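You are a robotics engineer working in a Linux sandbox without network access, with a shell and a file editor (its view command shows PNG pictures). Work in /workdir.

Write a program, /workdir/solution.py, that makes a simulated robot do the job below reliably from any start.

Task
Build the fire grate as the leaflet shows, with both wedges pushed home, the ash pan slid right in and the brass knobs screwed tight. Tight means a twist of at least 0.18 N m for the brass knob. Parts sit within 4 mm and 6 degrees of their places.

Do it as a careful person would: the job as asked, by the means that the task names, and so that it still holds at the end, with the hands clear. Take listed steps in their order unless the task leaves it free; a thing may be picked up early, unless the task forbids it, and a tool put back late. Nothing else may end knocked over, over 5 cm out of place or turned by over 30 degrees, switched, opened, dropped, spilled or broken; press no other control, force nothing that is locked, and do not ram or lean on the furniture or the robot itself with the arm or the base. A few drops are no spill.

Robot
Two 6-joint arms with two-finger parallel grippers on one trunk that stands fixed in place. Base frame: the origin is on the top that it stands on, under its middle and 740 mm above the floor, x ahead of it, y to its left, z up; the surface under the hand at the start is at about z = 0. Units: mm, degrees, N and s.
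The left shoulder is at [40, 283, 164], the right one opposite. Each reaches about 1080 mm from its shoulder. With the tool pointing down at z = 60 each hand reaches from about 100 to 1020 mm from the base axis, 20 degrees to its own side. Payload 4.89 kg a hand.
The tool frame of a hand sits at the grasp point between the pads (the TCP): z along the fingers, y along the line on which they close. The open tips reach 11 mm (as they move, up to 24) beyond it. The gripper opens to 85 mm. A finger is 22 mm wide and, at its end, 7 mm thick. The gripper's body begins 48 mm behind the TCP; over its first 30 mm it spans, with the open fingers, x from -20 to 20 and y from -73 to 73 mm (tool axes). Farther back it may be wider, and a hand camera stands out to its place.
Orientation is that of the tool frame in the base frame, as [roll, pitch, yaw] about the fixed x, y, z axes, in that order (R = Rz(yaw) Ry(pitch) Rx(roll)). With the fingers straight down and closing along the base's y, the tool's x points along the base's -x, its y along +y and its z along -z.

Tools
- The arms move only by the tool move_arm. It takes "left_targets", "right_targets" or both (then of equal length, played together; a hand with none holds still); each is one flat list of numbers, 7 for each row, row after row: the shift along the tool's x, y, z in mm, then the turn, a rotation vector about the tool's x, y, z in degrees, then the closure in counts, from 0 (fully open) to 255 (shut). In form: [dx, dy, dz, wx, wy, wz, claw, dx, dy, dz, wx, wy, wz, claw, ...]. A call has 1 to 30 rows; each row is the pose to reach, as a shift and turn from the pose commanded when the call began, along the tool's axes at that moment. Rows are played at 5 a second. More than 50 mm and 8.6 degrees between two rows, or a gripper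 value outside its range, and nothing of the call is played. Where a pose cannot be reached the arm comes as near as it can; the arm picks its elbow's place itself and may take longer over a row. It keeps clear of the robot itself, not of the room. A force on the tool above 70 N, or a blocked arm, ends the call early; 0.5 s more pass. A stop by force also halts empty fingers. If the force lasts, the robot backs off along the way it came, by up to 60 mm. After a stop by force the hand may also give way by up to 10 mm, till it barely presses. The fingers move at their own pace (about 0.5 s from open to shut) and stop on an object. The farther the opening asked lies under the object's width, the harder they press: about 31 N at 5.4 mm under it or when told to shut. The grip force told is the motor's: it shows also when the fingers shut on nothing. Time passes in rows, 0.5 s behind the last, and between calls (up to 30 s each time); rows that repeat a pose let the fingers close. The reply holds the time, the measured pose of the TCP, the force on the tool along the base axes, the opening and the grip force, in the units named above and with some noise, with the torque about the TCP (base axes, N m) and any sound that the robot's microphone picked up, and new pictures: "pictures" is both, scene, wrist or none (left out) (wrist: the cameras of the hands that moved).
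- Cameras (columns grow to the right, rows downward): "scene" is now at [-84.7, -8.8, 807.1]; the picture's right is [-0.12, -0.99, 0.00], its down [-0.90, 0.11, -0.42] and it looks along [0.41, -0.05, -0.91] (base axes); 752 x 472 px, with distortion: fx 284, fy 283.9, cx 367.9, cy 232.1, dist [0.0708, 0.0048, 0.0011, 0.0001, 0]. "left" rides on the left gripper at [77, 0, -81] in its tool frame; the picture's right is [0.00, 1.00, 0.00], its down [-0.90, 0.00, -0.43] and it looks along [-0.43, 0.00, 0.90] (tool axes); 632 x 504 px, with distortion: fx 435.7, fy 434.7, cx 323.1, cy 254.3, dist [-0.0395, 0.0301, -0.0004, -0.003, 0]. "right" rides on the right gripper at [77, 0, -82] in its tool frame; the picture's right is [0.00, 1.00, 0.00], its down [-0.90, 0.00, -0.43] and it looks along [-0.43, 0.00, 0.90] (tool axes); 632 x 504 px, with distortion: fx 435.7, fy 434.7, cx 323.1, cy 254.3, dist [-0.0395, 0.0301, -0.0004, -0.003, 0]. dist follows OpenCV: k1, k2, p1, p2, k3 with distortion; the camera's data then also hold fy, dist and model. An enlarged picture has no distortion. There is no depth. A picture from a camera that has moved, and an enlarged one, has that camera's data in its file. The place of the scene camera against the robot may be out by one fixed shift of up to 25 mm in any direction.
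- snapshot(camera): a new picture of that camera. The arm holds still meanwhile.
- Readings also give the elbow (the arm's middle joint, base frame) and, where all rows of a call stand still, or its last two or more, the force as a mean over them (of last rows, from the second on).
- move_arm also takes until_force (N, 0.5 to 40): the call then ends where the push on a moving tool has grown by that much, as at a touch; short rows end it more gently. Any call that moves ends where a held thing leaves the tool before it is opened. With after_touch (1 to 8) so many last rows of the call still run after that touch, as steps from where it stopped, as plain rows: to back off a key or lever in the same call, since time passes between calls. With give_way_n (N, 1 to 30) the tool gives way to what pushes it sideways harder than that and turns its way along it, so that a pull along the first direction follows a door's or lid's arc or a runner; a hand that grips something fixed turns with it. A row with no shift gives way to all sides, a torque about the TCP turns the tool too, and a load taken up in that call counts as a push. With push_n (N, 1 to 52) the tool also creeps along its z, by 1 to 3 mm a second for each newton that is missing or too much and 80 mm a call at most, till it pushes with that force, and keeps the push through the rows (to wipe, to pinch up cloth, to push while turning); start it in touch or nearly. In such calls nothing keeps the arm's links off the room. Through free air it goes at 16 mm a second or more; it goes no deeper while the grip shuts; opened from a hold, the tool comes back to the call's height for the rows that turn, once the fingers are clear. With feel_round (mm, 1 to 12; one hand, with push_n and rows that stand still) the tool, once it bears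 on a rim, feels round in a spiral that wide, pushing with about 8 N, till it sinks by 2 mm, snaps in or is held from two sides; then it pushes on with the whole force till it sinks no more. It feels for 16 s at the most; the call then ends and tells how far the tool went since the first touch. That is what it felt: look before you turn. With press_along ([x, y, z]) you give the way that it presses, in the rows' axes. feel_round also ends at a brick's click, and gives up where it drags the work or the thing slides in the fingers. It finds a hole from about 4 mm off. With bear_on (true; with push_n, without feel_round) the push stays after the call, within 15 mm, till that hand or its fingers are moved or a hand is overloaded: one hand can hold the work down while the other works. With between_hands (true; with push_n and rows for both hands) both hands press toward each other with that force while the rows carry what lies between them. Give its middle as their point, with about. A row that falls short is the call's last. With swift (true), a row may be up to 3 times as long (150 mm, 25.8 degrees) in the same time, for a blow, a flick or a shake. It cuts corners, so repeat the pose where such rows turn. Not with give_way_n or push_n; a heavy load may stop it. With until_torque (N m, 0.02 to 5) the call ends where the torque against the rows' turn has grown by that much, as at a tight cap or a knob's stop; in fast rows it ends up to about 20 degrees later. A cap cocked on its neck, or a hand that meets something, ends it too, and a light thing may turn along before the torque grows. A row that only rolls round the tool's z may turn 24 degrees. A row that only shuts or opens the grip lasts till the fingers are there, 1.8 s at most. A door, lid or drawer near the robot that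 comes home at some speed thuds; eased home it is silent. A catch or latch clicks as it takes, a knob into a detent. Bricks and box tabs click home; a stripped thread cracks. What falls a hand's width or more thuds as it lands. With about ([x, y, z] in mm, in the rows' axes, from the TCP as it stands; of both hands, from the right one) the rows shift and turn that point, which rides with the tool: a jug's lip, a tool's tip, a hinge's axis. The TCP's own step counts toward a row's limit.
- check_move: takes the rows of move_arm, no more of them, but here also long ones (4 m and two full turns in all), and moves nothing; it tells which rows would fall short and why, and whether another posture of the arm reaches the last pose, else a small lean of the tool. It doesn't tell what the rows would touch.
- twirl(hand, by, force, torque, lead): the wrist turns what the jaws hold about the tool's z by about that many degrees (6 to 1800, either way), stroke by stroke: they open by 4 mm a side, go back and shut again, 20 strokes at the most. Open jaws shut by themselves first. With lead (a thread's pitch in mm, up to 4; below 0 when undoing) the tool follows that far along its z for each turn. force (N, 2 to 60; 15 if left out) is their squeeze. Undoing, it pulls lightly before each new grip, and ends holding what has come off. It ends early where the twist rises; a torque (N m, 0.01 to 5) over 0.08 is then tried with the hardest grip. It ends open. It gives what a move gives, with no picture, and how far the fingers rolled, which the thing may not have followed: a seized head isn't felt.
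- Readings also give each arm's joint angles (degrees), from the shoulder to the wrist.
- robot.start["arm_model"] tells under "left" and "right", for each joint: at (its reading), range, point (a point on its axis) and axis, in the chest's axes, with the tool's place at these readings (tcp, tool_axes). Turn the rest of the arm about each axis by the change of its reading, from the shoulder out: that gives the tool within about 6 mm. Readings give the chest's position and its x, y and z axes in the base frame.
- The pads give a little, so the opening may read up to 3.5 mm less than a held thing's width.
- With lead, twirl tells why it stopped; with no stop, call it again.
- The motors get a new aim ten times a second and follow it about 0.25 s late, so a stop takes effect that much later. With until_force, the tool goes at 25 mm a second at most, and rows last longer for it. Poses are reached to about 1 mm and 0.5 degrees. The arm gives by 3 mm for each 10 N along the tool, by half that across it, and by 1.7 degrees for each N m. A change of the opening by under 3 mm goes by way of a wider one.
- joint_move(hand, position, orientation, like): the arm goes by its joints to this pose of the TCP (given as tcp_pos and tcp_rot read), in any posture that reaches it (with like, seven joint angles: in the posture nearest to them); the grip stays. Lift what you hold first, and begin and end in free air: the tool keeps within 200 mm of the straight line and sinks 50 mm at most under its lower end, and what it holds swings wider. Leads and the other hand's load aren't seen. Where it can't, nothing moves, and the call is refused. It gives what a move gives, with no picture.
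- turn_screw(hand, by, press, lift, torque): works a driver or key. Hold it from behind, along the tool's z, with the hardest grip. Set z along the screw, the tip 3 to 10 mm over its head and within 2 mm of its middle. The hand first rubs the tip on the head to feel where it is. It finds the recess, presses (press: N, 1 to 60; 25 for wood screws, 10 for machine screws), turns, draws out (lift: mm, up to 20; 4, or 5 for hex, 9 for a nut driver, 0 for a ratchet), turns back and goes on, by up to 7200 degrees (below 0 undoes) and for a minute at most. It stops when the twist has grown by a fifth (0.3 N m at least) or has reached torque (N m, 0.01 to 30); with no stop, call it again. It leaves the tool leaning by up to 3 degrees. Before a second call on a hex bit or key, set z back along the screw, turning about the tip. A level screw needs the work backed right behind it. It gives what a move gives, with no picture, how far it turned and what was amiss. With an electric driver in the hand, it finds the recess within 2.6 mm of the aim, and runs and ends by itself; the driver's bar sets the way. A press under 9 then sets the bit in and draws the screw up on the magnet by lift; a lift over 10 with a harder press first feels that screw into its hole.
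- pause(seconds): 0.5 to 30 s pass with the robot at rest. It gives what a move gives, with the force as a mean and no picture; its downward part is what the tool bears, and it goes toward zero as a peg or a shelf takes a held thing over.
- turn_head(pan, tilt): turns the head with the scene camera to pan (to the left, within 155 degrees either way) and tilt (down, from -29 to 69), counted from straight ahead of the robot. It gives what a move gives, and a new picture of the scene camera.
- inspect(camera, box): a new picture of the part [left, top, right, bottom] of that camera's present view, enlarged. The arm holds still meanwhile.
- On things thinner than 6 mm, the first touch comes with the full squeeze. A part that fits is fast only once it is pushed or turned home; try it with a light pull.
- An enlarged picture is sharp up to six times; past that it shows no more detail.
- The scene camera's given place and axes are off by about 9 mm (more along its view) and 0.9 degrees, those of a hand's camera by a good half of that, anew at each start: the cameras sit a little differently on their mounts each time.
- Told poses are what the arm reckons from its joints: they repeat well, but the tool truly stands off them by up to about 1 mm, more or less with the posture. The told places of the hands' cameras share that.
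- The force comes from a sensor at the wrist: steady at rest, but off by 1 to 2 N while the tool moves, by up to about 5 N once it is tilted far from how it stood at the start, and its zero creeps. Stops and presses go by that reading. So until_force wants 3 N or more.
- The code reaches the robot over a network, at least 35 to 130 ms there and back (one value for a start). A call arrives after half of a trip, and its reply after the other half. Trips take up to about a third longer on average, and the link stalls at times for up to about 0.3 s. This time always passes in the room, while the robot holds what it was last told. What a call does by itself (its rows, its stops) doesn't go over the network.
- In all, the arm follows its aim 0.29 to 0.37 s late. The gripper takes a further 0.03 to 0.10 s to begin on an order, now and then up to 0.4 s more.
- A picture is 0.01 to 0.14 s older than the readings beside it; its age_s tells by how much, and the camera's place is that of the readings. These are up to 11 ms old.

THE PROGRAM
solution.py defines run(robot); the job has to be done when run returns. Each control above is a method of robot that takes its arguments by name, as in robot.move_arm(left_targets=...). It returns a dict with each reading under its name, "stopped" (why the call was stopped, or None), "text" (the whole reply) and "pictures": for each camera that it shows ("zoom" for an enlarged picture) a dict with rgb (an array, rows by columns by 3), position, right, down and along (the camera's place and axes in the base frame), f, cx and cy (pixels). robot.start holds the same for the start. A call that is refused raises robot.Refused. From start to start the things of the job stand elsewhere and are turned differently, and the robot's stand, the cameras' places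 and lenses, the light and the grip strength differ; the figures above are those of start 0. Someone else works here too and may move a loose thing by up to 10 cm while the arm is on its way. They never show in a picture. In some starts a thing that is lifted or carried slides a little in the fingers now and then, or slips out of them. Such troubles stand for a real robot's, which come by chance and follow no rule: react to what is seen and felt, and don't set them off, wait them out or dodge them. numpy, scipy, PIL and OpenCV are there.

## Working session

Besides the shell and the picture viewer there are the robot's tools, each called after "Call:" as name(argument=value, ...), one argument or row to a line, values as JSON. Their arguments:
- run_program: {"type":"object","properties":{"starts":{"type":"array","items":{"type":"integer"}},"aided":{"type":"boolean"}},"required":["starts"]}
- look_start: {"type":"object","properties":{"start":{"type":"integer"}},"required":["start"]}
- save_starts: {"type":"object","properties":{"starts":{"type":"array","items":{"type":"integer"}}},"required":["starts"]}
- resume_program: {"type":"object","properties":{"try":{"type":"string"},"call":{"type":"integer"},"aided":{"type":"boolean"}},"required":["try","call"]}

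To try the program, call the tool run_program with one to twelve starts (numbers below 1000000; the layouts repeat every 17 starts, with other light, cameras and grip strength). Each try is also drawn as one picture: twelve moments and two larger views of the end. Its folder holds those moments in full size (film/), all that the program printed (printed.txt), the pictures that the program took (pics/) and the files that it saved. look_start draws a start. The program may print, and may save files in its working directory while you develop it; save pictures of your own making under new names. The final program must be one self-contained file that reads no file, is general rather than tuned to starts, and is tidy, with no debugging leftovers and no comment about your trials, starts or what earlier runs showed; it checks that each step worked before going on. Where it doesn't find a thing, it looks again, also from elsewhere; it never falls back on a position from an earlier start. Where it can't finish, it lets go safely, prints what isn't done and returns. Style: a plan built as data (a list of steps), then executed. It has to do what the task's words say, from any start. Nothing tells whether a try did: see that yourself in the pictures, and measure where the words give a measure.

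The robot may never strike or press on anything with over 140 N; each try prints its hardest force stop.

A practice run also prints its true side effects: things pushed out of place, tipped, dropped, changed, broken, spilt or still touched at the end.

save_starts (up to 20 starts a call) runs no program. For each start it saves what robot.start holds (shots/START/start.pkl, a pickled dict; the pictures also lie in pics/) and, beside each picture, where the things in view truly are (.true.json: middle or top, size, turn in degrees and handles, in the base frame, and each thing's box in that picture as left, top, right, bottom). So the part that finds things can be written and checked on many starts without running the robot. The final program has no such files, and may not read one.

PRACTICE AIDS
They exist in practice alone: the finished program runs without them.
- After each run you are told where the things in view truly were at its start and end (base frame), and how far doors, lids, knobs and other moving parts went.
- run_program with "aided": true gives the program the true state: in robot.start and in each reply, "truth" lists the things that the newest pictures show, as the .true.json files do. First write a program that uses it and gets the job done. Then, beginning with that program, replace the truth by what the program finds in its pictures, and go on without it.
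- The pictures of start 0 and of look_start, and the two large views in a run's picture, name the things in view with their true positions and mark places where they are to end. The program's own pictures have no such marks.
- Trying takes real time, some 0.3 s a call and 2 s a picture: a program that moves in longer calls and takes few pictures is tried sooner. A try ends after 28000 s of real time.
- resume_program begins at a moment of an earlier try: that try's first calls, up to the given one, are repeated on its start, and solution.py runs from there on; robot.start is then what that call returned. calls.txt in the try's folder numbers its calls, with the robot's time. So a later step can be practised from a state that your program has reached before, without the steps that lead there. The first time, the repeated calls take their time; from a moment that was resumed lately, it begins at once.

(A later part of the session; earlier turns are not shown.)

```bash
cd /workdir; ls; ls runs | tail -20; cat runs/028_start91/printed.txt | tail -20; cat runs/028_start92/printed.txt | tail; free -g; nproc
```

```text
ba.py
cal.pkl
dims.py
ed.py
fin.sh
fitdims.py
layouts.txt
meas.py
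mk.sh
mont.py
mount12.pkl
off.py
old
pics
pr.sh
probe_pts.pkl
replay.py
runs
shots
sim.py
simall.sh
solution.py
src
start0
stress.py
stress2.py
t.py
t40.py
t41.py
t42.py
t43.py
t44.py
t45.py
t46.py
t47.py
t48.py
t49.py
t50.py
t51.py
t52.py
t53.py
t54.py
t55.py
t56.py
t57.py
t58.py
t59.py
t60.py
t61.py
t62.py
t63.py
t64.py
t65.py
t66.py
t67.py
t68.py
t69.py
t70.py
t71.py
t72.py
t73.py
t74.py
t75.py
t76.py
t77.py
t78.py
t79.py
t80.py
t81.py
t82.py
t_find.py
tile.py
tr.sh
v
024_start83
024_start84
024_start85
024_start86
024_start87
024_start88
026_start85
027_start77
028_start102
028_start82
028_start85
028_start89
028_start90
028_start91
028_start92
028_start94
028_start95
028_start96
028_start97
028_start98
   frame [0.34, 0.43, 0.35, 0.8]
               total        used        free      shared  buff/cache   available
Mem:               3           0           3           0           0           3
Swap:              0           0           0
2
```

```bash
cd /workdir/src; wc -l *.py | tail -100; grep -n "def match_print" -A75 d_view.py
```

```text
     7 0_doc.py
   143 a_geom.py
   101 b_shape.py
   137 c_parts.py
   306 d_view.py
   286 e_find.py
   287 f_rig.py
   194 g_survey.py
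   256 h_plan.py
   193 i_hands.py
   403 j_job.py
    26 x1.py
    13 x10.py
    28 x11.py
     8 x12.py
    47 x2.py
    32 x3.py
    31 x4.py
    32 x5.py
    10 x6.py
    23 x7.py
    22 x8.py
    13 x9.py
    80 x_explore_base.py
    74 x_old_view.py
    71 y_dev.py
  2823 total
257:def match_print(view, leaflet):
258-    """The pose near the leaflet's in which its title and twelve drawings match the view best, and how well, up to 1."""
259-    across, up = np.mgrid[-202:203:11, 5:300:11].reshape(2, -1)
260-    drawings = ramp(np.hypot((across % 101 - 49) / 40, ((up - 7) % 88 - 39) / 24), 1.25, 0.6)
261-    ink = np.where(up > 272, 0.6 * (across > 40), drawings)
262-    points, clear = np.c_[0.493 * up - 2, across, 0.87 * up], view.clear.copy()
263-    for hand in view.grippers:
264-        view.paint(clear, hand.shape.solids, hand.T, 0)
265-    scale = view.focal[0] / math.dist(view.T[:3, 3], leaflet.middle)
266-    layers = np.dstack([np.log(view.image.mean(2)) * clear, clear + np.float32(1e-6)])
267-    fine, coarse = (np.divide(*cv2.split(cv2.GaussianBlur(layers, (0, 0), blur * scale))) for blur in (4, 25))
268-    darkness, rng = clear * np.clip(coarse - fine, -0.08, 0.08), np.random.default_rng(0)
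269-    x = rng.uniform(-1, 1, (12000, 3)) * (200, 200, 30)
270-    for spread in (8, 4, 2, 0):
271-        places = points @ Rotation.from_rotvec(-x * Z, degrees=True).as_matrix() + (x * (1, 1, 0))[:, None]
272-        seen = sample(darkness, view.project(carry(leaflet.T, places)))
273-        likeness = seen @ (ink - ink.mean()) / (len(ink) * ink.std() * seen.std(1) + 1e-6)
274-        best = x[np.argsort(-likeness)[:15]]
275-        x = np.r_[best, np.repeat(best, 20, 0) + rng.normal(size=(300, 3)) * spread * (1, 1, 0.3)]
276-    return leaflet.T @ flat(*best[0]), likeness.max()
277-
278-
279-def calibrate(views, frame):
280-    """Finds where the cameras sit on their mounts, and the frame, from views of it. Returns the poorest support."""
281-    marks, seen = box(-SIDE, SIDE, FRONT, SLOT, 0, 80), []
282-    for view in views:
283-        double = Body("frame", frame.T)
284-        scan(sights_of([view], [double]), Slack(double, (60, 60, 25, 0, 0, 5)), 7, 12000)
285-        adjust(sights_of([view], [double]), [Slack(double, (5, 5, 10, 1, 1, 2))], (5, 4, 3, 2, 1.5))
286-        seen.append(carry(inv(view.T) @ double.T, marks))
287-    slacks = [sliding(frame, 40, 5)] + [Slack(m, (12, 12, 12, 1, 1, 1)) for m in dict.fromkeys(v.mount for v in views)]
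288-
289-    def misfit(x):
290-        for slack, value in zip(slacks, x.reshape(-1, 6)):
291-            slack.apply(value)
292-        return np.r_[x, np.ravel([carry(v.T, p) - carry(frame.T, marks) for v, p in zip(views, seen)])]
293-
294-    misfit(least_squares(misfit, np.zeros(6 * len(slacks)), loss="soft_l1").x)
295-    slacks = [Slack(s.body, s.amounts / 2) for s in slacks] + [Slack(v, (0.3, 0.3, 0.3, 0, 0, 0.03)) for v in views]
296-    adjust(sights_of(views, [frame]), slacks, (3, 2, 1.5, 1, 0.8))
297-    return min(support(sights_of([view], [frame])) for view in views)
298-
299-
300-def fine_tune(views, bodies, screens):
301-    """Refines the cameras' mounts together with the places of things that stand all over the table."""
302-    for _ in range(2):
303-        slacks = [sliding(body, 4, 2) for body in bodies if body.on is None]
304-        slacks += [Slack(mount, (4, 4, 4, 0.6, 0.6, 0.6)) for mount in dict.fromkeys(view.mount for view in views)]
305-        slacks += [Slack(view, (0.2, 0.2, 0.2, 0, 0, 0.02)) for view in views]
306-        adjust(sights_of(views, bodies, screens), slacks, (5, 4, 3, 2, 1.5, 1))
```

```bash
cd /workdir; ls -la runs/028_start91 runs/028_start92 runs/028_start97 runs/028_start98| head -80; cat runs/028_start92/printed.txt; cat runs/028_start97/printed.txt; cat runs/028_start98/printed.txt; tail -5 runs/028_start92/calls.txt;  tail -5 runs/028_start97/calls.txt; cat t75.py; cat mk.sh fin.sh
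```

```text
runs/028_start91:
total 3872
drwxr-xr-x   4 agent agent    4096 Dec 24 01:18 .
drwxr-xr-x 106 agent agent    4096 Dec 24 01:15 ..
drwxr-xr-x   2 agent agent    4096 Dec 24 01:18 film
-rw-r--r--   1 agent agent  832156 Jan  1  1970 film.png
drwxr-xr-x   2 agent agent    4096 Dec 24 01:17 pics
-rw-r--r--   1 agent agent       0 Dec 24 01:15 printed.txt
-rw-r--r--   1 agent agent  124304 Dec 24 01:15 solution.py
-rw-r--r--   1 agent agent 2983084 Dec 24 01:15 start.pkl

runs/028_start92:
total 4548
drwxr-xr-x   4 agent agent    4096 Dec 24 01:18 .
drwxr-xr-x 106 agent agent    4096 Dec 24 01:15 ..
-rw-r--r--   1 agent agent     530 Jan  1  1970 calls.txt
drwxr-xr-x   2 agent agent    4096 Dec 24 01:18 film
-rw-r--r--   1 agent agent 1405022 Jan  1  1970 film.png
-rw-r--r--   1 agent agent  107035 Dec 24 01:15 log.pkl
drwxr-xr-x   2 agent agent    4096 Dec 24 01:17 pics
-rw-r--r--   1 agent agent      33 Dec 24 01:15 printed.txt
-rw-r--r--   1 agent agent  124304 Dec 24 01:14 solution.py
-rw-r--r--   1 agent agent 2983079 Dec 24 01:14 start.pkl

runs/028_start97:
total 4504
drwxr-xr-x   4 agent agent    4096 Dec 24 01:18 .
drwxr-xr-x 106 agent agent    4096 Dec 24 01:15 ..
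-rw-r--r--   1 agent agent     530 Jan  1  1970 calls.txt
drwxr-xr-x   2 agent agent    4096 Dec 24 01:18 film
-rw-r--r--   1 agent agent 1362356 Jan  1  1970 film.png
-rw-r--r--   1 agent agent  107051 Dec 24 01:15 log.pkl
drwxr-xr-x   2 agent agent    4096 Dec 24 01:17 pics
-rw-r--r--   1 agent agent      33 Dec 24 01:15 printed.txt
-rw-r--r--   1 agent agent  124304 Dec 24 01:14 solution.py
-rw-r--r--   1 agent agent 2983078 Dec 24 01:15 start.pkl

runs/028_start98:
total 3924
drwxr-xr-x   4 agent agent    4096 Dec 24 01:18 .
drwxr-xr-x 106 agent agent    4096 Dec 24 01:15 ..
drwxr-xr-x   2 agent agent    4096 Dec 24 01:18 film
-rw-r--r--   1 agent agent  884759 Jan  1  1970 film.png
drwxr-xr-x   2 agent agent    4096 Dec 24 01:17 pics
-rw-r--r--   1 agent agent       0 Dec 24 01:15 printed.txt
-rw-r--r--   1 agent agent  124304 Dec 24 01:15 solution.py
-rw-r--r--   1 agent agent 2983080 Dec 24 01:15 start.pkl
   frame [0.34, 0.43, 0.35, 0.8]
   frame [0.36, 0.64, 0.3, 0.98]
25 49.4 s inspect
26 49.4 s inspect
27 49.5 s inspect
28 49.5 s inspect
29 49.6 s inspect
25 51.2 s inspect
26 51.3 s inspect
27 51.4 s inspect
28 51.4 s inspect
29 51.5 s inspect
from off import *
from t71 import fake_start
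TY={0:-10,1:-10,2:40,3:-60,4:-60,5:40,6:90,7:-60,8:40,9:40,10:40,11:-60,12:40,13:40,14:40,15:40,16:40}
LF={0:(554,-54),1:(504,-54),2:(554,-5),3:(556,-125),4:(556,-117),5:(509,-22),6:(504,56),7:(554,-105),8:(559,-22),9:(554,28),10:(554,-24),11:(554,-105),12:(547,-8),13:(564,-12),14:(556,-11),15:(557,-22),16:(555,-3)}
def one(name):
    st=pickle.load(open(f'shots/{name}/start.pkl','rb')) if name.isdigit() else fake_start(name)
    s=int(name.split('start')[-1])
    job=Job(Dummy(st),PLAN); t=time.process_time()
    job.leaflet.local,r=match_print(job.overview,job.leaflet); t=time.process_time()-t
    job.bodies.append(job.leaflet); body=job.table
    scan(sights_of([job.overview], [body], job.bodies), sliding(body, 200, 8), 9, 25000)
    e=xyy(job.leaflet.T)-(*LF[s%17],0); a=xyy(body.T); s1=support(sights_of([job.overview], [body], job.bodies))
    scan(sights_of([job.overview], [body], job.bodies), Slack(body, (30,30,40,1.5,1.5,2)), 7, 5000)
    return '%2d %14s leaflet err %s r=%.2f t=%.1f table %s %.2f free %s %.2f'%(s%17,name,e.round(),r,t,(a-(0,TY[s%17],0)).round(),s1,(xyy(body.T)-(0,TY[s%17],0)).round(),support(sights_of([job.overview], [body], job.bodies)))
if __name__=='__main__':
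    from multiprocessing import Pool
    names={int(n):n for n in os.listdir('shots')}
    for r in sorted(os.listdir('runs')):
        if os.path.exists(f'runs/{r}/pics/000_scene.png') and r>'015': names.setdefault(int(r.split('start')[1]),r)
    with Pool(os.cpu_count()) as p: print('\n'.join(sorted(p.map(one,names.values()))))
#!/bin/bash
# usage: mk.sh [checkpoint|-] [last step] [extra file]
cd /workdir; R=None; [ -n "$1" ] && [ "$1" != - ] && R="'/workdir/$1'"
(cat src/[a-w]_*.py src/y_dev.py $3; echo "RESUME, LAST = $R, ${2:-99}") > solution.py; python3 -c "exec(open('solution.py').read())"
#!/bin/bash
# builds the clean solution
cd /workdir; (cat src/0_doc.py; cat src/[a-w]_*.py | grep -v '#DBG') > solution.py; python3 -c "exec(open('solution.py').read())"; wc solution.py
```

```bash
cd /workdir/src; cat 0_doc.py a_geom.py b_shape.py c_parts.py
```

```text
"""Builds the fire grate with two arms.

PLAN, at the end, lists the leaflet's steps. The robot first calibrates its cameras on the frame and finds the parts by
fitting models of them to its pictures. For each step it chooses a hand and a grasp, brings the part over the frame,
measures both again, sets the part in by touch and looks whether it sits. After any trouble it frees its hands, looks
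over the table again and goes on from what it finds there.
"""
import math
from collections import Counter, namedtuple
from functools import cached_property, lru_cache
from itertools import islice, product, takewhile

import cv2
import numpy as np
from scipy.optimize import least_squares
from scipy.spatial import ConvexHull
from scipy.spatial.distance import cdist
from scipy.spatial.transform import Rotation

# ---------------------------------------------------------------------------
# Poses (4 x 4 matrices, mm) and arm kinematics (degrees)
# ---------------------------------------------------------------------------

X, Y, Z = np.eye(3)
HANDS = ("left", "right")


def pose(p=(0, 0, 0), R=None):
    T = np.eye(4)
    T[:3, 3] = p
    if R is not None:
        T[:3, :3] = R
    return T


def shift(x=0.0, y=0.0, z=0.0):
    return pose((x, y, z))


def turn(axis, degrees):
    return pose(R=cv2.Rodrigues(np.asarray(axis, float) * math.radians(degrees))[0])


def flat(x, y, yaw, z=0.0):
    return shift(x, y, z) @ turn(Z, yaw)


def inv(T):
    return pose(-T[:3, :3].T @ T[:3, 3], T[:3, :3].T)


def carry(T, points):
    return np.asarray(points, float) @ T[:3, :3].T + T[:3, 3]


def twist(v):
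    """The pose for a shift (mm) and a rotation vector (degrees)."""
    return pose(v[:3], cv2.Rodrigues(np.radians(np.asarray(v[3:6], float)))[0])


def untwist(T):
    return np.r_[T[:3, 3], Rotation.from_matrix(T[:3, :3]).as_rotvec(degrees=True)]


def gap(A, B):
    """Distance and angle between two poses."""
    v = untwist(inv(A) @ B)
    return np.linalg.norm(v[:3]), np.linalg.norm(v[3:])


def unit(v):
    return np.asarray(v, float) / np.linalg.norm(v)


def wrap(a):
    return (a + 180.0) % 360.0 - 180.0


def heading(v):
    return math.degrees(math.atan2(v[1], v[0]))


DOWN = pose(R=np.diag([-1.0, 1.0, -1.0]))
MIRROR = np.diag([1.0, -1.0, 1.0, 1.0])
JOINT_LOW = np.array([-170.0, -95.0, 2.0, -66.0, -170.0, -175.0])
JOINT_HIGH = np.array([170.0, 112.0, 159.0, 273.0, 170.0, 175.0])
UPPER_ARM, FOREARM, WRIST_SIDE, WRIST_AHEAD, WRIST_TO_TCP = 425.0, 392.0, 134.0, 100.0, 242.0
# Base, shoulder, upper arm, elbow, forearm and the three wrist links: how many balls, and their radius.
LINKS = ((5, 68), (4, 63), (11, 58), (4, 63), (12, 48), (5, 46), (4, 46), (4, 44))
BALL_LINKS = np.repeat(np.arange(len(LINKS)), [count for count, _ in LINKS])
FIXED_BALLS = LINKS[0][0] + 1
BALL_RADII = np.array([LINKS[link][1] for link in BALL_LINKS], float)
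BALL_WEIGHTS = np.vstack([np.linspace(*np.eye(9)[i:i + 2], count) for i, (count, _) in enumerate(LINKS)])


class Kinematics:
    """Elbow-up kinematics of one arm; the left arm is the right one mirrored."""

    def __init__(self, hand, root):
        self.root = np.asarray(root, float)
        self.mirror = MIRROR if hand == "left" else np.eye(4)

    def polar(self, T):
        """A tool pose as swing, reach, height, pitch, fifth and sixth joint; None if too near."""
        L = self.mirror @ pose(-self.root) @ T @ self.mirror
        wrist = L[:3, 3] - WRIST_TO_TCP * L[:3, 2]
        square = wrist[0] ** 2 + wrist[1] ** 2 - WRIST_SIDE ** 2
        if square < 1.0:
            return None
        reach = math.sqrt(square)
        swing = wrap(heading(wrist) - heading((reach, WRIST_SIDE)))
        L = turn(Z, -swing) @ L
        z = L[:3, 2]
        pitch = heading((-z[2], -z[0]))
        fifth = 90.0 - math.degrees(math.asin(np.clip(z[1], -1, 1)))
        rest = turn(X, fifth - 90.0) @ turn(Y, -pitch) @ L
        return np.array([swing, reach, wrist[2], pitch, fifth, -heading(-rest[:3, 0])])

    def from_polar(self, c):
        swing, reach, height, pitch, fifth, sixth = c
        L = (turn(Z, swing) @ shift(reach, WRIST_SIDE, height) @ turn(Y, pitch) @ turn(X, 90.0 - fifth)
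             @ turn(Z, -sixth) @ DOWN @ shift(z=WRIST_TO_TCP))
        return pose(self.root) @ self.mirror @ L @ self.mirror

    def joints(self, T):
        """The joint angles for a tool pose, or None if it is out of reach."""
        c = self.polar(T)
        if c is None:
            return None
        swing, reach, height, pitch, fifth, sixth = c
        a = reach - WRIST_AHEAD * math.cos(math.radians(pitch))
        b = height + WRIST_AHEAD * math.sin(math.radians(pitch))
        cosine = (a * a + b * b - UPPER_ARM ** 2 - FOREARM ** 2) / (2 * UPPER_ARM * FOREARM)
        if abs(cosine) > 1:
            return None
        elbow = math.acos(cosine)
        shoulder = heading((b, a)) - heading((UPPER_ARM + FOREARM * cosine, FOREARM * math.sin(elbow)))
        elbow = math.degrees(elbow)
        q = np.array([swing, shoulder, elbow, shoulder + elbow - pitch, fifth, sixth])
        return q if np.all(q > JOINT_LOW) and np.all(q < JOINT_HIGH) else None

    def balls(self, q, T):
        """The links as a chain of balls (x, y, z, radius), in the order of LINKS."""
        shoulder, forearm = math.radians(q[1]), math.radians(q[1] + q[2])
        elbow = UPPER_ARM * np.array([math.sin(shoulder), 0, math.cos(shoulder)])
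        wrist = elbow + FOREARM * np.array([math.sin(forearm), 0, math.cos(forearm)])
        knots = carry(pose(self.root) @ self.mirror @ turn(Z, q[0]),
                      [-150 * Z, 10 * Z, 160 * Y, elbow + 160 * Y, elbow + 20 * Y, wrist - 13 * Y, wrist + 146 * Y])
        knots = np.r_[knots, carry(T, [-(WRIST_TO_TCP + 12) * Z, -150 * Z])]
        return np.c_[BALL_WEIGHTS @ knots, BALL_RADII]


# ---------------------------------------------------------------------------
# Shapes: unions of convex solids, with sample points along their edges
# ---------------------------------------------------------------------------

def box(x0, x1, y0, y1, z0, z1):
    return np.array([(x, y, z) for x in (x0, x1) for y in (y0, y1) for z in (z0, z1)], float)


def stack(*levels):
    """A solid through centred rectangles, each given as (z, half length, half width)."""
    return np.array([(i * a, j * b, z) for z, a, b in levels for i in (-1, 1) for j in (-1, 1)], float)


def lathe(*levels, sides=24):
    """A round solid through circles, each given as (z, radius)."""
    angles = np.arange(sides) * 2 * math.pi / sides
    return np.array([(r * math.cos(a), r * math.sin(a), z) for z, r in levels for a in angles])


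def plate(outline, half):
    """An outline in x and z, given a thickness along y."""
    return np.array([(x, y, z) for x, z in outline for y in (-half, half)], float)


def eye(radius, hole, corners, z0, z1):
    """A round boss with a regular hole that is 2 * hole across its flats."""
    step = 2 * math.pi / corners
    solids = []
    for k in range(corners):
        rim = [(radius, (k - 0.5 + i * corners / 24) * step) for i in range(24 // corners + 1)]
        rim += [(hole / math.cos(step / 2), (k + i) * step) for i in (-0.5, 0.5)]
        solids.append(np.array([(r * math.cos(a), r * math.sin(a), z) for r, a in rim for z in (z0, z1)]))
    return solids


def moved(solids, x=0.0, y=0.0, z=0.0):
    return [s + (x, y, z) for s in solids]


def both_sides(solids, axis=0):
    return solids + [s * (1 - 2 * np.eye(3)[axis]) for s in solids]


BALL = lathe((-0.97, 0.4), (-0.4, 0.97), (0.4, 0.97), (0.97, 0.4), sides=8)


class Shape:
    def __init__(self, solids, spacing=3.0):
        self.solids, self.spacing = solids, spacing
        self.corners = np.vstack(solids)
        self.middle = (self.corners.min(0) + self.corners.max(0)) / 2
        self.half = self.corners.max(0) - self.middle
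        self.radius = np.linalg.norm(self.corners - self.middle, axis=1).max()
        planes, samples = [], []
        for solid in solids:
            hull = ConvexHull(solid)
            planes.append(np.unique(hull.equations.round(5), axis=0))
            for face, neighbours in enumerate(hull.neighbors):
                for k, other in enumerate(neighbours):
                    n1, n2 = hull.equations[face, :3], hull.equations[other, :3]
                    if other > face and n1 @ n2 < 0.9995:
                        a, b = solid[np.delete(hull.simplices[face], k)]
                        count = max(1, round(np.linalg.norm(b - a) / spacing))
                        samples += [(a + (b - a) * (i + 0.5) / count, unit(b - a), n1, n2) for i in range(count)]
        self.planes = np.vstack(planes)
        self.first_plane = np.cumsum([0] + [len(p) for p in planes[:-1]])
        p, tangent, n1, n2 = np.array(samples).transpose(1, 0, 2)
        cosine = np.sum(n1 * n2, 1, keepdims=True)
        open_air = np.ones(len(p), bool)
        for n, m in ((n1, n2), (n2, n1)):
            into_face = (cosine * n - m) / np.sqrt(1 - cosine ** 2)
            open_air &= self.distance(p + 0.2 * into_face + 0.05 * n) > 0
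        self.points, self.tangents, self.n1, self.n2 = p[open_air], tangent[open_air], n1[open_air], n2[open_air]
        self.sharp = cosine[open_air, 0] < 0.85
        self.cloud = np.r_[self.points, self.corners]

    def distance(self, points):
        """Roughly how far points lie outside the shape; negative inside."""
        heights = points @ self.planes[:, :3].T + self.planes[:, 3]
        return np.maximum.reduceat(heights, self.first_plane, axis=1).min(1)

    def nearest(self, points, limit):
        """The least distance to any of the points, if under the limit."""
        points = points[np.all(np.abs(points - self.middle) < self.half + limit, 1)]
        return min(limit, self.distance(points).min()) if len(points) else limit

    def hides(self, points, viewer, swell):
        """Which points the shape hides from a viewer; all in the shape's own axes."""
        rays = viewer - points
        along = np.clip(np.sum((self.middle - points) * rays, 1) / np.sum(rays * rays, 1), 0, 1)
        hidden = np.linalg.norm(points + along[:, None] * rays - self.middle, axis=1) < self.radius + 2 * abs(swell)
        if hidden.any():
            height = points[hidden] @ self.planes[:, :3].T + self.planes[:, 3] - swell
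            rise = rays[hidden] @ self.planes[:, :3].T + 1e-9
            t = -height / rise
            enter = np.maximum.reduceat(np.where(rise < 0, t, 0), self.first_plane, axis=1).clip(0)
            leave = np.minimum.reduceat(np.where(rise > 0, t, 1), self.first_plane, axis=1).clip(None, 1)
            hidden[hidden] = ((enter < leave) & (leave < 1)).any(1)
        return hidden


# ---------------------------------------------------------------------------
# The kit. The frame's x runs across the grate and its y from front to back.
# ---------------------------------------------------------------------------

SIDE, FRONT, SLOT, NOTCH = 122.0, -97.0, 93.0, 31.0


def frame_solids():
    lug = [stack((48, 5.8, 6.8), (65.2, 5.8, 6.8)), stack((77.2, 5.8, 6.8), (81, 5.8, 6.8), (87, 2.9, 3.5)),
           *both_sides([box(-5.8, 5.8, 3.4, 6.8, 65.2, 77.2)], 1)]
    cheek = np.array([(x, y, z) for x in (94.3, 113.8) for y, z in ((2, 40), (6.8, 40), (6.8, 82), (5, 82), (2, 75.5))])
    slot = [*both_sides([cheek], 1), box(94.3, 113.8, -6.8, 6.8, 34.4, 40),
            plate([(105.5, 40), (113.8, 40), (113.8, 81), (110, 81), (105.5, 72)], 2)]
    side = [box(109, 135.5, -90, 99.8, 0, 7.5), box(116.6, 127.5, -87, 86.3, 34.2, 48),
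            box(114.3, 129.8, 86.3, 99.8, 7.5, 48), *moved(lug, SIDE), *moved(slot, y=SLOT),
            *moved(eye(13.3, 6.3, 4, 0, 55.8), SIDE, FRONT)]
    tooth = stack((47.8, 8.9, 4.8), (52, 8.9, 4.8), (56, 6.1, 4.8))
    bearer = [box(-116.6, 116.6, -4.8, 4.8, 34.6, 47.8)] + [tooth + X * (i - 3.5) * NOTCH for i in range(8)]
    return both_sides(side) + both_sides(moved(bearer, y=45), 1) + [box(-109, 109, 72.2, 79.8, 0.5, 8)]


def bar_solids():
    cuts = [[(54.6, 5), (52.8, 14.6)], [(65.7, 8.9), (60, 16.7)], [(73.1, 18.7), (64.7, 22.8)],
            [(79.3, 37.3), (70.4, 39.9)]]
    half = [plate(a + b, 5.9) for a, b in zip(cuts, cuts[1:])]
    half.append(plate([(27.5, 0), (36.7, 0), (39.2, 2), (39.2, 5), (27.5, 5)], 5.9))
    return both_sides(half) + [stack((5, 54.6, 5.9), (14.6, 52.8, 5.9))]


def keeper_solids():
    end = [box(128.8, 141.6, -11.3, 11.3, 0, 8), *both_sides([box(115, 128.8, 7.8, 11.3, 0, 8)], 1)]
    return both_sides(end) + [box(-115, 115, -11.3, 11.3, 0, 8)]


def fireback_solids():
    half = [(103, 0), (105, 4), (105, 60.6), (101, 68.6), (93, 74.8), (75, 82.2), (55, 87.1), (35, 90), (12, 91.6)]
    return [plate(half + [(-x, z) for x, z in half], 1.4)]


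def pan_solids():
    outer, inner = ([(97.6 * i + r * math.cos(a), 51.6 * j + r * math.sin(a))
                     for k, (i, j) in enumerate(((1, 1), (-1, 1), (-1, -1), (1, -1)))
                     for a in np.radians(90 * k + np.arange(0, 91, 30))] for r in (8, 6.5))
    section = (outer, 12), (outer, 23.8), (inner, 23.8), (inner, 0.3)
    walls = [np.array([(*ring[k], z) for k in (i - 1, i) for ring, z in section]) for i in range(len(outer))]
    return walls + [np.array([(*p, z) for p in inner for z in (0.3, 2)]), box(-6.7, 6.7, -96, -59, 10, 18.5),
                    lathe((1, 10.8), (24.6, 10.8), (26.6, 8.3)) - 96 * Y]


def twisted_rail_solids():
    end = [*moved(eye(10.9, 3.7, 12, 0, 12), SIDE), box(60, 113, -4.1, 4.1, 1.9, 10.1)]
    return both_sides(end) + [carry(shift(z=6) @ turn(Y, 90), lathe((-60, 5.2), (60, 5.2), sides=12))]


def holder_solids(half_length, height):
    return [box(-half_length, half_length, -16, 16, 0, height), box(-half_length - 22, half_length + 22, -12, 12, 0, 3)]


SHAPES = {kind: Shape(solids, spacing) for kind, solids, spacing in (
    ("frame", frame_solids(), 3.0),
    ("bar", bar_solids(), 3.0),
    ("keeper", keeper_solids(), 3.0),
    ("wedge", [box(-6.8, 6.8, -6.7, 6.7, 0, 17.8), plate([(6.8, 0), (6.8, 12.4), (48.5, 6.6), (48.5, 0)], 2.6)], 1.5),
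    ("fireback", fireback_solids(), 3.0),
    ("pan", pan_solids(), 4.0),
    ("pan floor", [box(-103, 103, -57, 57, 2.4, 2.5)], 4.0),
    ("post", [stack((0, 4, 4), (4, 5.8, 5.8), (104.2, 5.8, 5.8), (107.8, 4.3, 4.3)),
              lathe((54, 9), (58, 11.3), (61.8, 11.4)), lathe((107, 2.9), (128, 2.9), (129, 2.1), sides=16)], 2.0),
    ("plain rail", both_sides(moved(eye(13, 6.8, 4, 0, 12), SIDE)) + [box(-111, 111, -5.7, 5.7, 0.5, 11)], 3.0),
    ("twisted rail", twisted_rail_solids(), 3.0),
    ("knob", [lathe((0, 8.9), (5.2, 8.9), (7.2, 6.9)),
              lathe(*[(20.4 - 14 * math.cos(a), 14 * math.sin(a)) for a in np.radians(np.arange(25, 180, 15))],
                    sides=16)], 3.0),
    ("fireback holder", holder_solids(60, 31), 3.0),
    ("post holder", holder_solids(48, 30), 3.0),
    ("table", [box(-400, 400, -600, 600, -30, 0)], 20.0),
    ("leaflet", [plate([(-2, 0), (148, 265), (152, 0)], 210)], 10.0),
    ("mast", [lathe((0, 54), (80, 54), sides=12) - 5 * X, box(-120, 80, -28, 28, 76, 116),
              np.r_[lathe((100, 24), sides=8), lathe((750, 24), sides=8) - 200 * X]], 10.0),
)}
OPEN = 85


def finger_reach(opening):
    """How far the finger tips stand out beyond the TCP."""
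    return math.sqrt(57.15 ** 2 - (opening / 2 - 5) ** 2) - 32.5


@lru_cache(maxsize=None)
def gripper_shape(opening):
    h, tip = opening / 2, finger_reach(opening)
    knuckle = max(h + 34, 67)
    sections = [(7.5, h, h + 13.5, tip - 33), (14.5, h, h + 32, tip - 43), (18, h / 2, h + 37, tip - 52),
                (21, 0, knuckle, -64), (21, 0, knuckle, -78), (21, 0, 38, -100)]
    link = np.array([(i * x, y, z) for x, y0, y1, z in sections for i in (-1, 1) for y in (y0, y1)])
    finger = [box(-11, 11, h, h + 6.5, tip - 37.5, tip), box(-7.5, 7.5, h, h + 13.5, tip - 37.5, tip - 6), link]
    body = [stack((-48, 21, 40), (-78, 30, 40), (-104, 38, 30)), lathe((-104, 39), (-142, 39), sides=8),
            box(-56, -30, -22, 22, -126, -84), box(64, 102, -17, 17, -122, -80), box(30, 80, -17, 17, -142, -110)]
    return Shape(both_sides(finger, 1) + body, 12.0)


class Body:
    """Something with a pose, which may ride on another body."""

    def __init__(self, kind, local, on=None):
        self.kind, self.local, self.on = kind, local, on
        self.shape = SHAPES.get(kind)

    @property
    def T(self):
        return self.local if self.on is None else self.on.T @ self.local

    def put(self, T, on=None):
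        self.local, self.on = T if on is None else inv(on.T) @ T, on

    @property
    def middle(self):
        return carry(self.T, self.shape.middle)

    @property
    def lowest(self):
        return carry(self.T, self.shape.corners)[:, 2].min()


def gripper(T, opening):
    body = Body("gripper", T)
    body.shape = gripper_shape(round(np.clip(opening, 0, OPEN)))
    return body


def separation(a, b, limit):
    L = inv(a.T) @ b.T
    if np.linalg.norm(carry(L, b.shape.middle) - a.shape.middle) > a.shape.radius + b.shape.radius + limit:
        return limit
    return b.shape.nearest(carry(inv(L), a.shape.cloud), a.shape.nearest(carry(L, b.shape.cloud), limit))
```

```bash
cd /workdir/src; cat d_view.py | head -256
```

```text
# ---------------------------------------------------------------------------
# Pictures, and fitting bodies to their edges
# ---------------------------------------------------------------------------

DIRECTIONS = 8
UNSEEN = 255


def sample(image, uv):
    uv = np.asarray(uv, np.float32)
    return cv2.remap(image, uv[..., 0], uv[..., 1], cv2.INTER_LINEAR, borderMode=cv2.BORDER_REPLICATE)


def ramp(value, zero, one):
    return np.clip((value - zero) / (one - zero), 0, 1)


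def thinned(count, most):
    return np.linspace(0, count - 1, min(count, most)).astype(int)


class View(Body):
    """An undistorted picture from a camera that sits at `mount` on a tool pose."""

    def __init__(self, picture, tool, mount, balls, grippers):
        super().__init__("view", np.eye(4))
        self.tool, self.mount, self.grippers = tool, mount, grippers
        self.focal = np.array([picture["f"], picture.get("fy", picture["f"])])
        self.centre = np.array([picture["cx"], picture["cy"]])
        self.K = np.array([[self.focal[0], 0, self.centre[0]], [0, self.focal[1], self.centre[1]], [0, 0, 1]])
        self.rgb = np.ascontiguousarray(picture["rgb"])
        self.size = self.rgb.shape[1::-1]
        self.clear = np.ones(self.rgb.shape[:2], np.uint8)
        if picture.get("dist") is not None:
            maps = cv2.initUndistortRectifyMap(self.K, np.array(picture["dist"]), None, self.K, self.size, cv2.CV_32FC1)
            self.rgb = cv2.remap(self.rgb, *maps, cv2.INTER_CUBIC, borderMode=cv2.BORDER_REPLICATE)
            self.clear = cv2.remap(self.clear, *maps, cv2.INTER_NEAREST)
        cv2.rectangle(self.clear, (0, 0), (self.size[0] - 1, self.size[1] - 1), 0, 5)
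        self.paint(self.clear, [ball[:3] + BALL * (ball[3] + 5) for ball in balls], np.eye(4), 0)

    @property
    def T(self):
        return self.tool @ self.mount.local @ self.local

    def pixels(self, local):
        return local[..., :2] / np.maximum(local[..., 2:], 5.0) * self.focal + self.centre

    def project(self, points):
        return self.pixels(carry(inv(self.T), points))

    def cells(self, uv):
        uv = np.clip(uv + 0.5, 0, np.subtract(self.size, 1)).astype(int)
        return uv[..., 1], uv[..., 0]

    def paint(self, mask, solids, T, value):
        L = inv(self.T) @ T
        for solid in solids:
            local = carry(L, solid)
            if local[:, 2].max() > 20:
                cv2.fillConvexPoly(mask, cv2.convexHull(self.pixels(local).round().astype(np.int32)), value)

    @cached_property
    def image(self):
        """Smoothed, on a scale on which grain is about even."""
        return cv2.GaussianBlur(2 * np.sqrt(self.rgb.astype(np.float32) + 10), (0, 0), 0.8)

    @cached_property
    def grain(self):
        return max(0.12, float(np.median(np.linalg.norm(self.image[::3, 2::3] - self.image[::3, :-2:3], axis=2))))

    def edge_maps(self, wanted=True):
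        """For each direction, how far each pixel is from a wanted edge that runs across it."""
        dx, dy = (cv2.Sobel(self.image, cv2.CV_32F, *order) * (10 / self.grain) for order in ((1, 0), (0, 1)))
        channel = np.hypot(dx, dy).argmax(2)[..., None]
        dx, dy = (np.take_along_axis(d, channel, 2)[..., 0] for d in (dx, dy))
        edges = wanted & (cv2.Canny(dx.astype(np.int16), dy.astype(np.int16), 100, 200, L2gradient=True) > 0)
        angle = np.arctan2(dy, dx)
        maps = np.array([cv2.distanceTransform(np.uint8(~(edges & (np.abs(np.sin(angle - a)) < 0.4))), cv2.DIST_L2, 3)
                         for a in np.arange(DIRECTIONS, dtype=np.float32) * math.pi / DIRECTIONS])
        return np.where(self.clear, maps.clip(0, UNSEEN - 1).round(), UNSEEN).astype(np.uint8)

    @cached_property
    def all_edges(self):
        return self.edge_maps()

    def fitness(self, maps, R, t, points, tangents, tolerance, unseen=0.35):
        """For each of many poses of some edge points, how many of them lie near an edge that runs their way."""
        L = inv(self.T)
        rows = np.float32(self.K @ np.dstack([L[:3, :3] @ R, carry(L, t)]))
        probe = np.float32(np.c_[np.r_[points, points + tangents], np.ones(2 * len(points))])
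        u, v, depth = (rows[:, k] @ probe.T for k in range(3))
        depth = np.maximum(depth, 20)
        (u, ahead_u), (v, ahead_v), (depth, _) = (np.split(a, 2, axis=1) for a in (u / depth, v / depth, depth))
        direction = np.rint(np.arctan2(u - ahead_u, ahead_v - v) * (DIRECTIONS / math.pi)).astype(int) % DIRECTIONS
        column, row = ((a + 0.5).clip(0, most - 1).astype(int) for a, most in zip((u, v), self.size))
        distance, width = maps[direction, row, column], 1 + float(tolerance * self.focal[0]) / depth
        return np.where(distance == UNSEEN, unseen, np.exp(-(distance / width) ** 2)).sum(1)

    def nearest_edges(self, uv, normal, reach):
        """For each point, the offset in pixels to the likeliest edge along its normal, and a weight up to 1."""
        line = uv[:, None] + np.arange(-reach - 2, reach + 3)[None, :, None] * normal[:, None]
        side = normal[:, None, ::-1] * (1.5, -1.5)
        profile = sum(sample(self.image, line + k * side) for k in (-1, 0, 1)) / 3
        strength = np.linalg.norm(profile[:, 2:] - profile[:, :-2], axis=2)
        before, here, after = strength[:, :-2], strength[:, 1:-1], strength[:, 2:]
        offsets = np.arange(-reach, reach + 1)
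        merit = np.where((here >= before) & (here > after), here, 0) * np.exp(-(offsets / reach) ** 2)
        best = np.arange(len(uv)), merit.argmax(1)
        a, b, c = before[best], here[best], after[best]
        offset = offsets[best[1]] + np.clip((c - a) / (2 * np.maximum(2 * b - a - c, 1e-6)), -0.5, 0.5)
        return offset, np.where(merit[best] > 0, ramp(b, 2.5 * self.grain, 2.5 * self.grain + 2), 0)


class Sight:
    """The edge points of one body that nothing hides in one view."""

    def __init__(self, view, body, screens=(), most=400):
        self.view, self.body, shape = view, body, body.shape
        viewer = carry(inv(body.T), view.T[:3, 3])
        front1, front2 = (np.sum((viewer - shape.points) * n, 1) > 0 for n in (shape.n1, shape.n2))
        i = np.flatnonzero((front1 != front2) | (front1 & shape.sharp))
        i = i[np.all(np.abs(view.project(carry(body.T, shape.points[i])) / view.size - 0.5) < 0.6, 1)]
        i = i[thinned(len(i), 2 * most)]
        i = i[~shape.hides(shape.points[i] + 0.1 * (shape.n1[i] + shape.n2[i]), viewer, 0.0)]
        for other in [*screens, *view.grippers]:
            if other is not body and len(i):
                L = inv(other.T) @ body.T
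                swell = 1.5 if other.kind == "gripper" else 0.3
                i = i[~other.shape.hides(carry(L, shape.points[i]), carry(L, viewer), swell)]
        self.points, self.tangents = shape.points[i], shape.tangents[i]
        beside = self.points + 0.1 * (shape.n1[i] + shape.n2[i])
        self.outline = (front1 != front2)[i] & ~shape.hides(beside, 2 * beside - viewer, 0.0)

    @property
    def L(self):
        return inv(self.view.T) @ self.body.T

    def project(self):
        """Pixels, their normals, pixels per mm, and which points can be used."""
        L = self.L
        local = carry(L, self.points)
        uv = self.view.pixels(local)
        along = self.view.pixels(local + self.tangents @ L[:3, :3].T) - uv
        length = np.linalg.norm(along, axis=1) + 1e-9
        scale = self.view.focal[0] / np.maximum(local[:, 2], 20)
        usable = (self.view.clear[self.view.cells(uv)] > 0) & (local[:, 2] > 20) & (length > 0.3 * scale)
        return uv, along[:, ::-1] * (1, -1) / length[:, None], np.median(scale), usable

    def matches(self):
        """How many outline points lie on an edge of the picture, and how many could."""
        uv, normal, scale, usable = self.project()
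        usable &= self.outline
        offset, weight = self.view.nearest_edges(uv, normal, round(1.5 + scale))
        return np.sum(usable & (weight > 0.15) & (np.abs(offset) < 0.8 + 0.7 * scale)), usable.sum()


def sights_of(views, bodies, screens=()):
    sights = [Sight(view, body, screens) for view in views for body in bodies]
    return [s for s in sights if s.outline.sum() >= 5]


def support(sights):
    """The share of the outline that the pictures bear out."""
    hits, total = np.sum([(0, 4)] + [s.matches() for s in sights], 0)
    return float(hits / total)


class Slack:
    """Lets a body's pose vary along and about the given axes (a pose in the body's own axes)."""

    def __init__(self, body, amounts, axes=np.eye(4)):
        self.body, self.amounts = body, np.asarray(amounts, float)
        self.before, self.after = body.local @ axes, inv(axes)

    def apply(self, x):
        self.body.local = self.before @ twist(x * self.amounts) @ self.after


def sliding(body, mm, degrees):
    """Slack for a body that stands on something level."""
    return Slack(body, (mm, mm, 0, 0, 0, degrees), inv(body.T) @ pose(body.middle))


def floating(body, mm, degrees):
    """Slack in every direction."""
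    return Slack(body, np.repeat([mm, degrees], 3), pose(body.shape.middle))


def adjust(sights, slacks, reaches=(2.5, 1.5, 1.0, 0.8)):
    """Least-squares fit to the edges that lie within each reach (mm); slack amounts are standard deviations."""
    x = np.zeros((len(slacks), 6))
    free = [(i, k) for i, slack in enumerate(slacks) for k in np.flatnonzero(slack.amounts)]
    where = tuple(np.transpose(free))
    for reach in reaches:
        nudged = []
        for i, k in free:
            slacks[i].apply(x[i] + 0.01 * np.eye(6)[k])
            nudged.append([s.L for s in sights])
            slacks[i].apply(x[i])
        H, g = np.eye(len(free)), -x[where]
        for s, poses in zip(sights, zip(*nudged)):
            uv, normal, scale, usable = s.project()
            offset, weight = s.view.nearest_edges(uv, normal, max(2, round(reach * scale)))
            weight *= usable * np.where(s.outline, 1, 0.4) / (1 + (offset / (0.4 * reach * scale + 0.3)) ** 2) ** 2
            weight /= 1 + (0.4 * scale) ** 2
            J, L = np.zeros((len(free), len(uv))), s.L
            for row, other in zip(J, poses):
                if not np.array_equal(other, L):
                    row[:] = 100 * np.sum((s.view.pixels(carry(other, s.points)) - uv) * normal, 1)
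            H += (J * weight) @ J.T
            g += J @ (weight * offset)
        x[where] += np.linalg.solve(H, g)
        for slack, value in zip(slacks, x):
            slack.apply(value)


def scan(sights, slack, tolerance, count=600):
    """Random coarse-to-fine search within a slack, for when a body is too far off for `adjust`."""
    rng, axes, probes = np.random.default_rng(0), slack.body.T @ inv(slack.after), []
    for s in sights:
        i, L = np.flatnonzero(s.outline), inv(axes) @ s.body.T
        i = i[thinned(len(i), 90)]
        probes.append((s.view, carry(L, s.points[i]), s.tangents[i] @ L[:3, :3].T))

    def merit(x):
        v = x * slack.amounts
        R, t = axes[:3, :3] @ Rotation.from_rotvec(v[:, 3:], degrees=True).as_matrix(), carry(axes, v[:, :3])
        total = sum(view.fitness(view.all_edges, R, t, *probe, tolerance) for view, *probe in probes)
        return (total + 1) * (1 - 0.01 * np.sum(x * x, 1))

    x = rng.uniform(-1, 1, (count, 6)) * (slack.amounts > 0)
    x[0] = 0
    travel = slack.amounts * np.repeat([1, math.radians(slack.body.shape.radius)], 3)
    while True:
        scores = np.concatenate([merit(chunk) for chunk in np.array_split(x, len(x) // 2000 + 1)])
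        best = x[np.argsort(-scores)[:15]]
        if tolerance < 0.8:
            return slack.apply(best[0])
        spread = np.minimum(0.5, 0.7 * tolerance / (travel + 1e-9)) * (travel > 0)
        x = np.r_[best, (np.repeat(best, 20, 0) + rng.normal(size=(300, 6)) * spread).clip(-1, 1)]
        tolerance *= 0.6


def settle(sights, slack):
    """Fits within a slack while each view may be off a little. Returns the support."""
    shifts = [Slack(view, np.r_[1, 1, 0, 0, 0, 0] * math.dist(view.T[:3, 3], slack.body.middle) / 350)
              for view in dict.fromkeys(s.view for s in sights)]
    adjust(sights, [slack, *shifts], (3.5, 2.5, 1.5, 1.0))
    share = support(sights)
    for each in shifts:
        each.apply(np.zeros(6))
    return share
```

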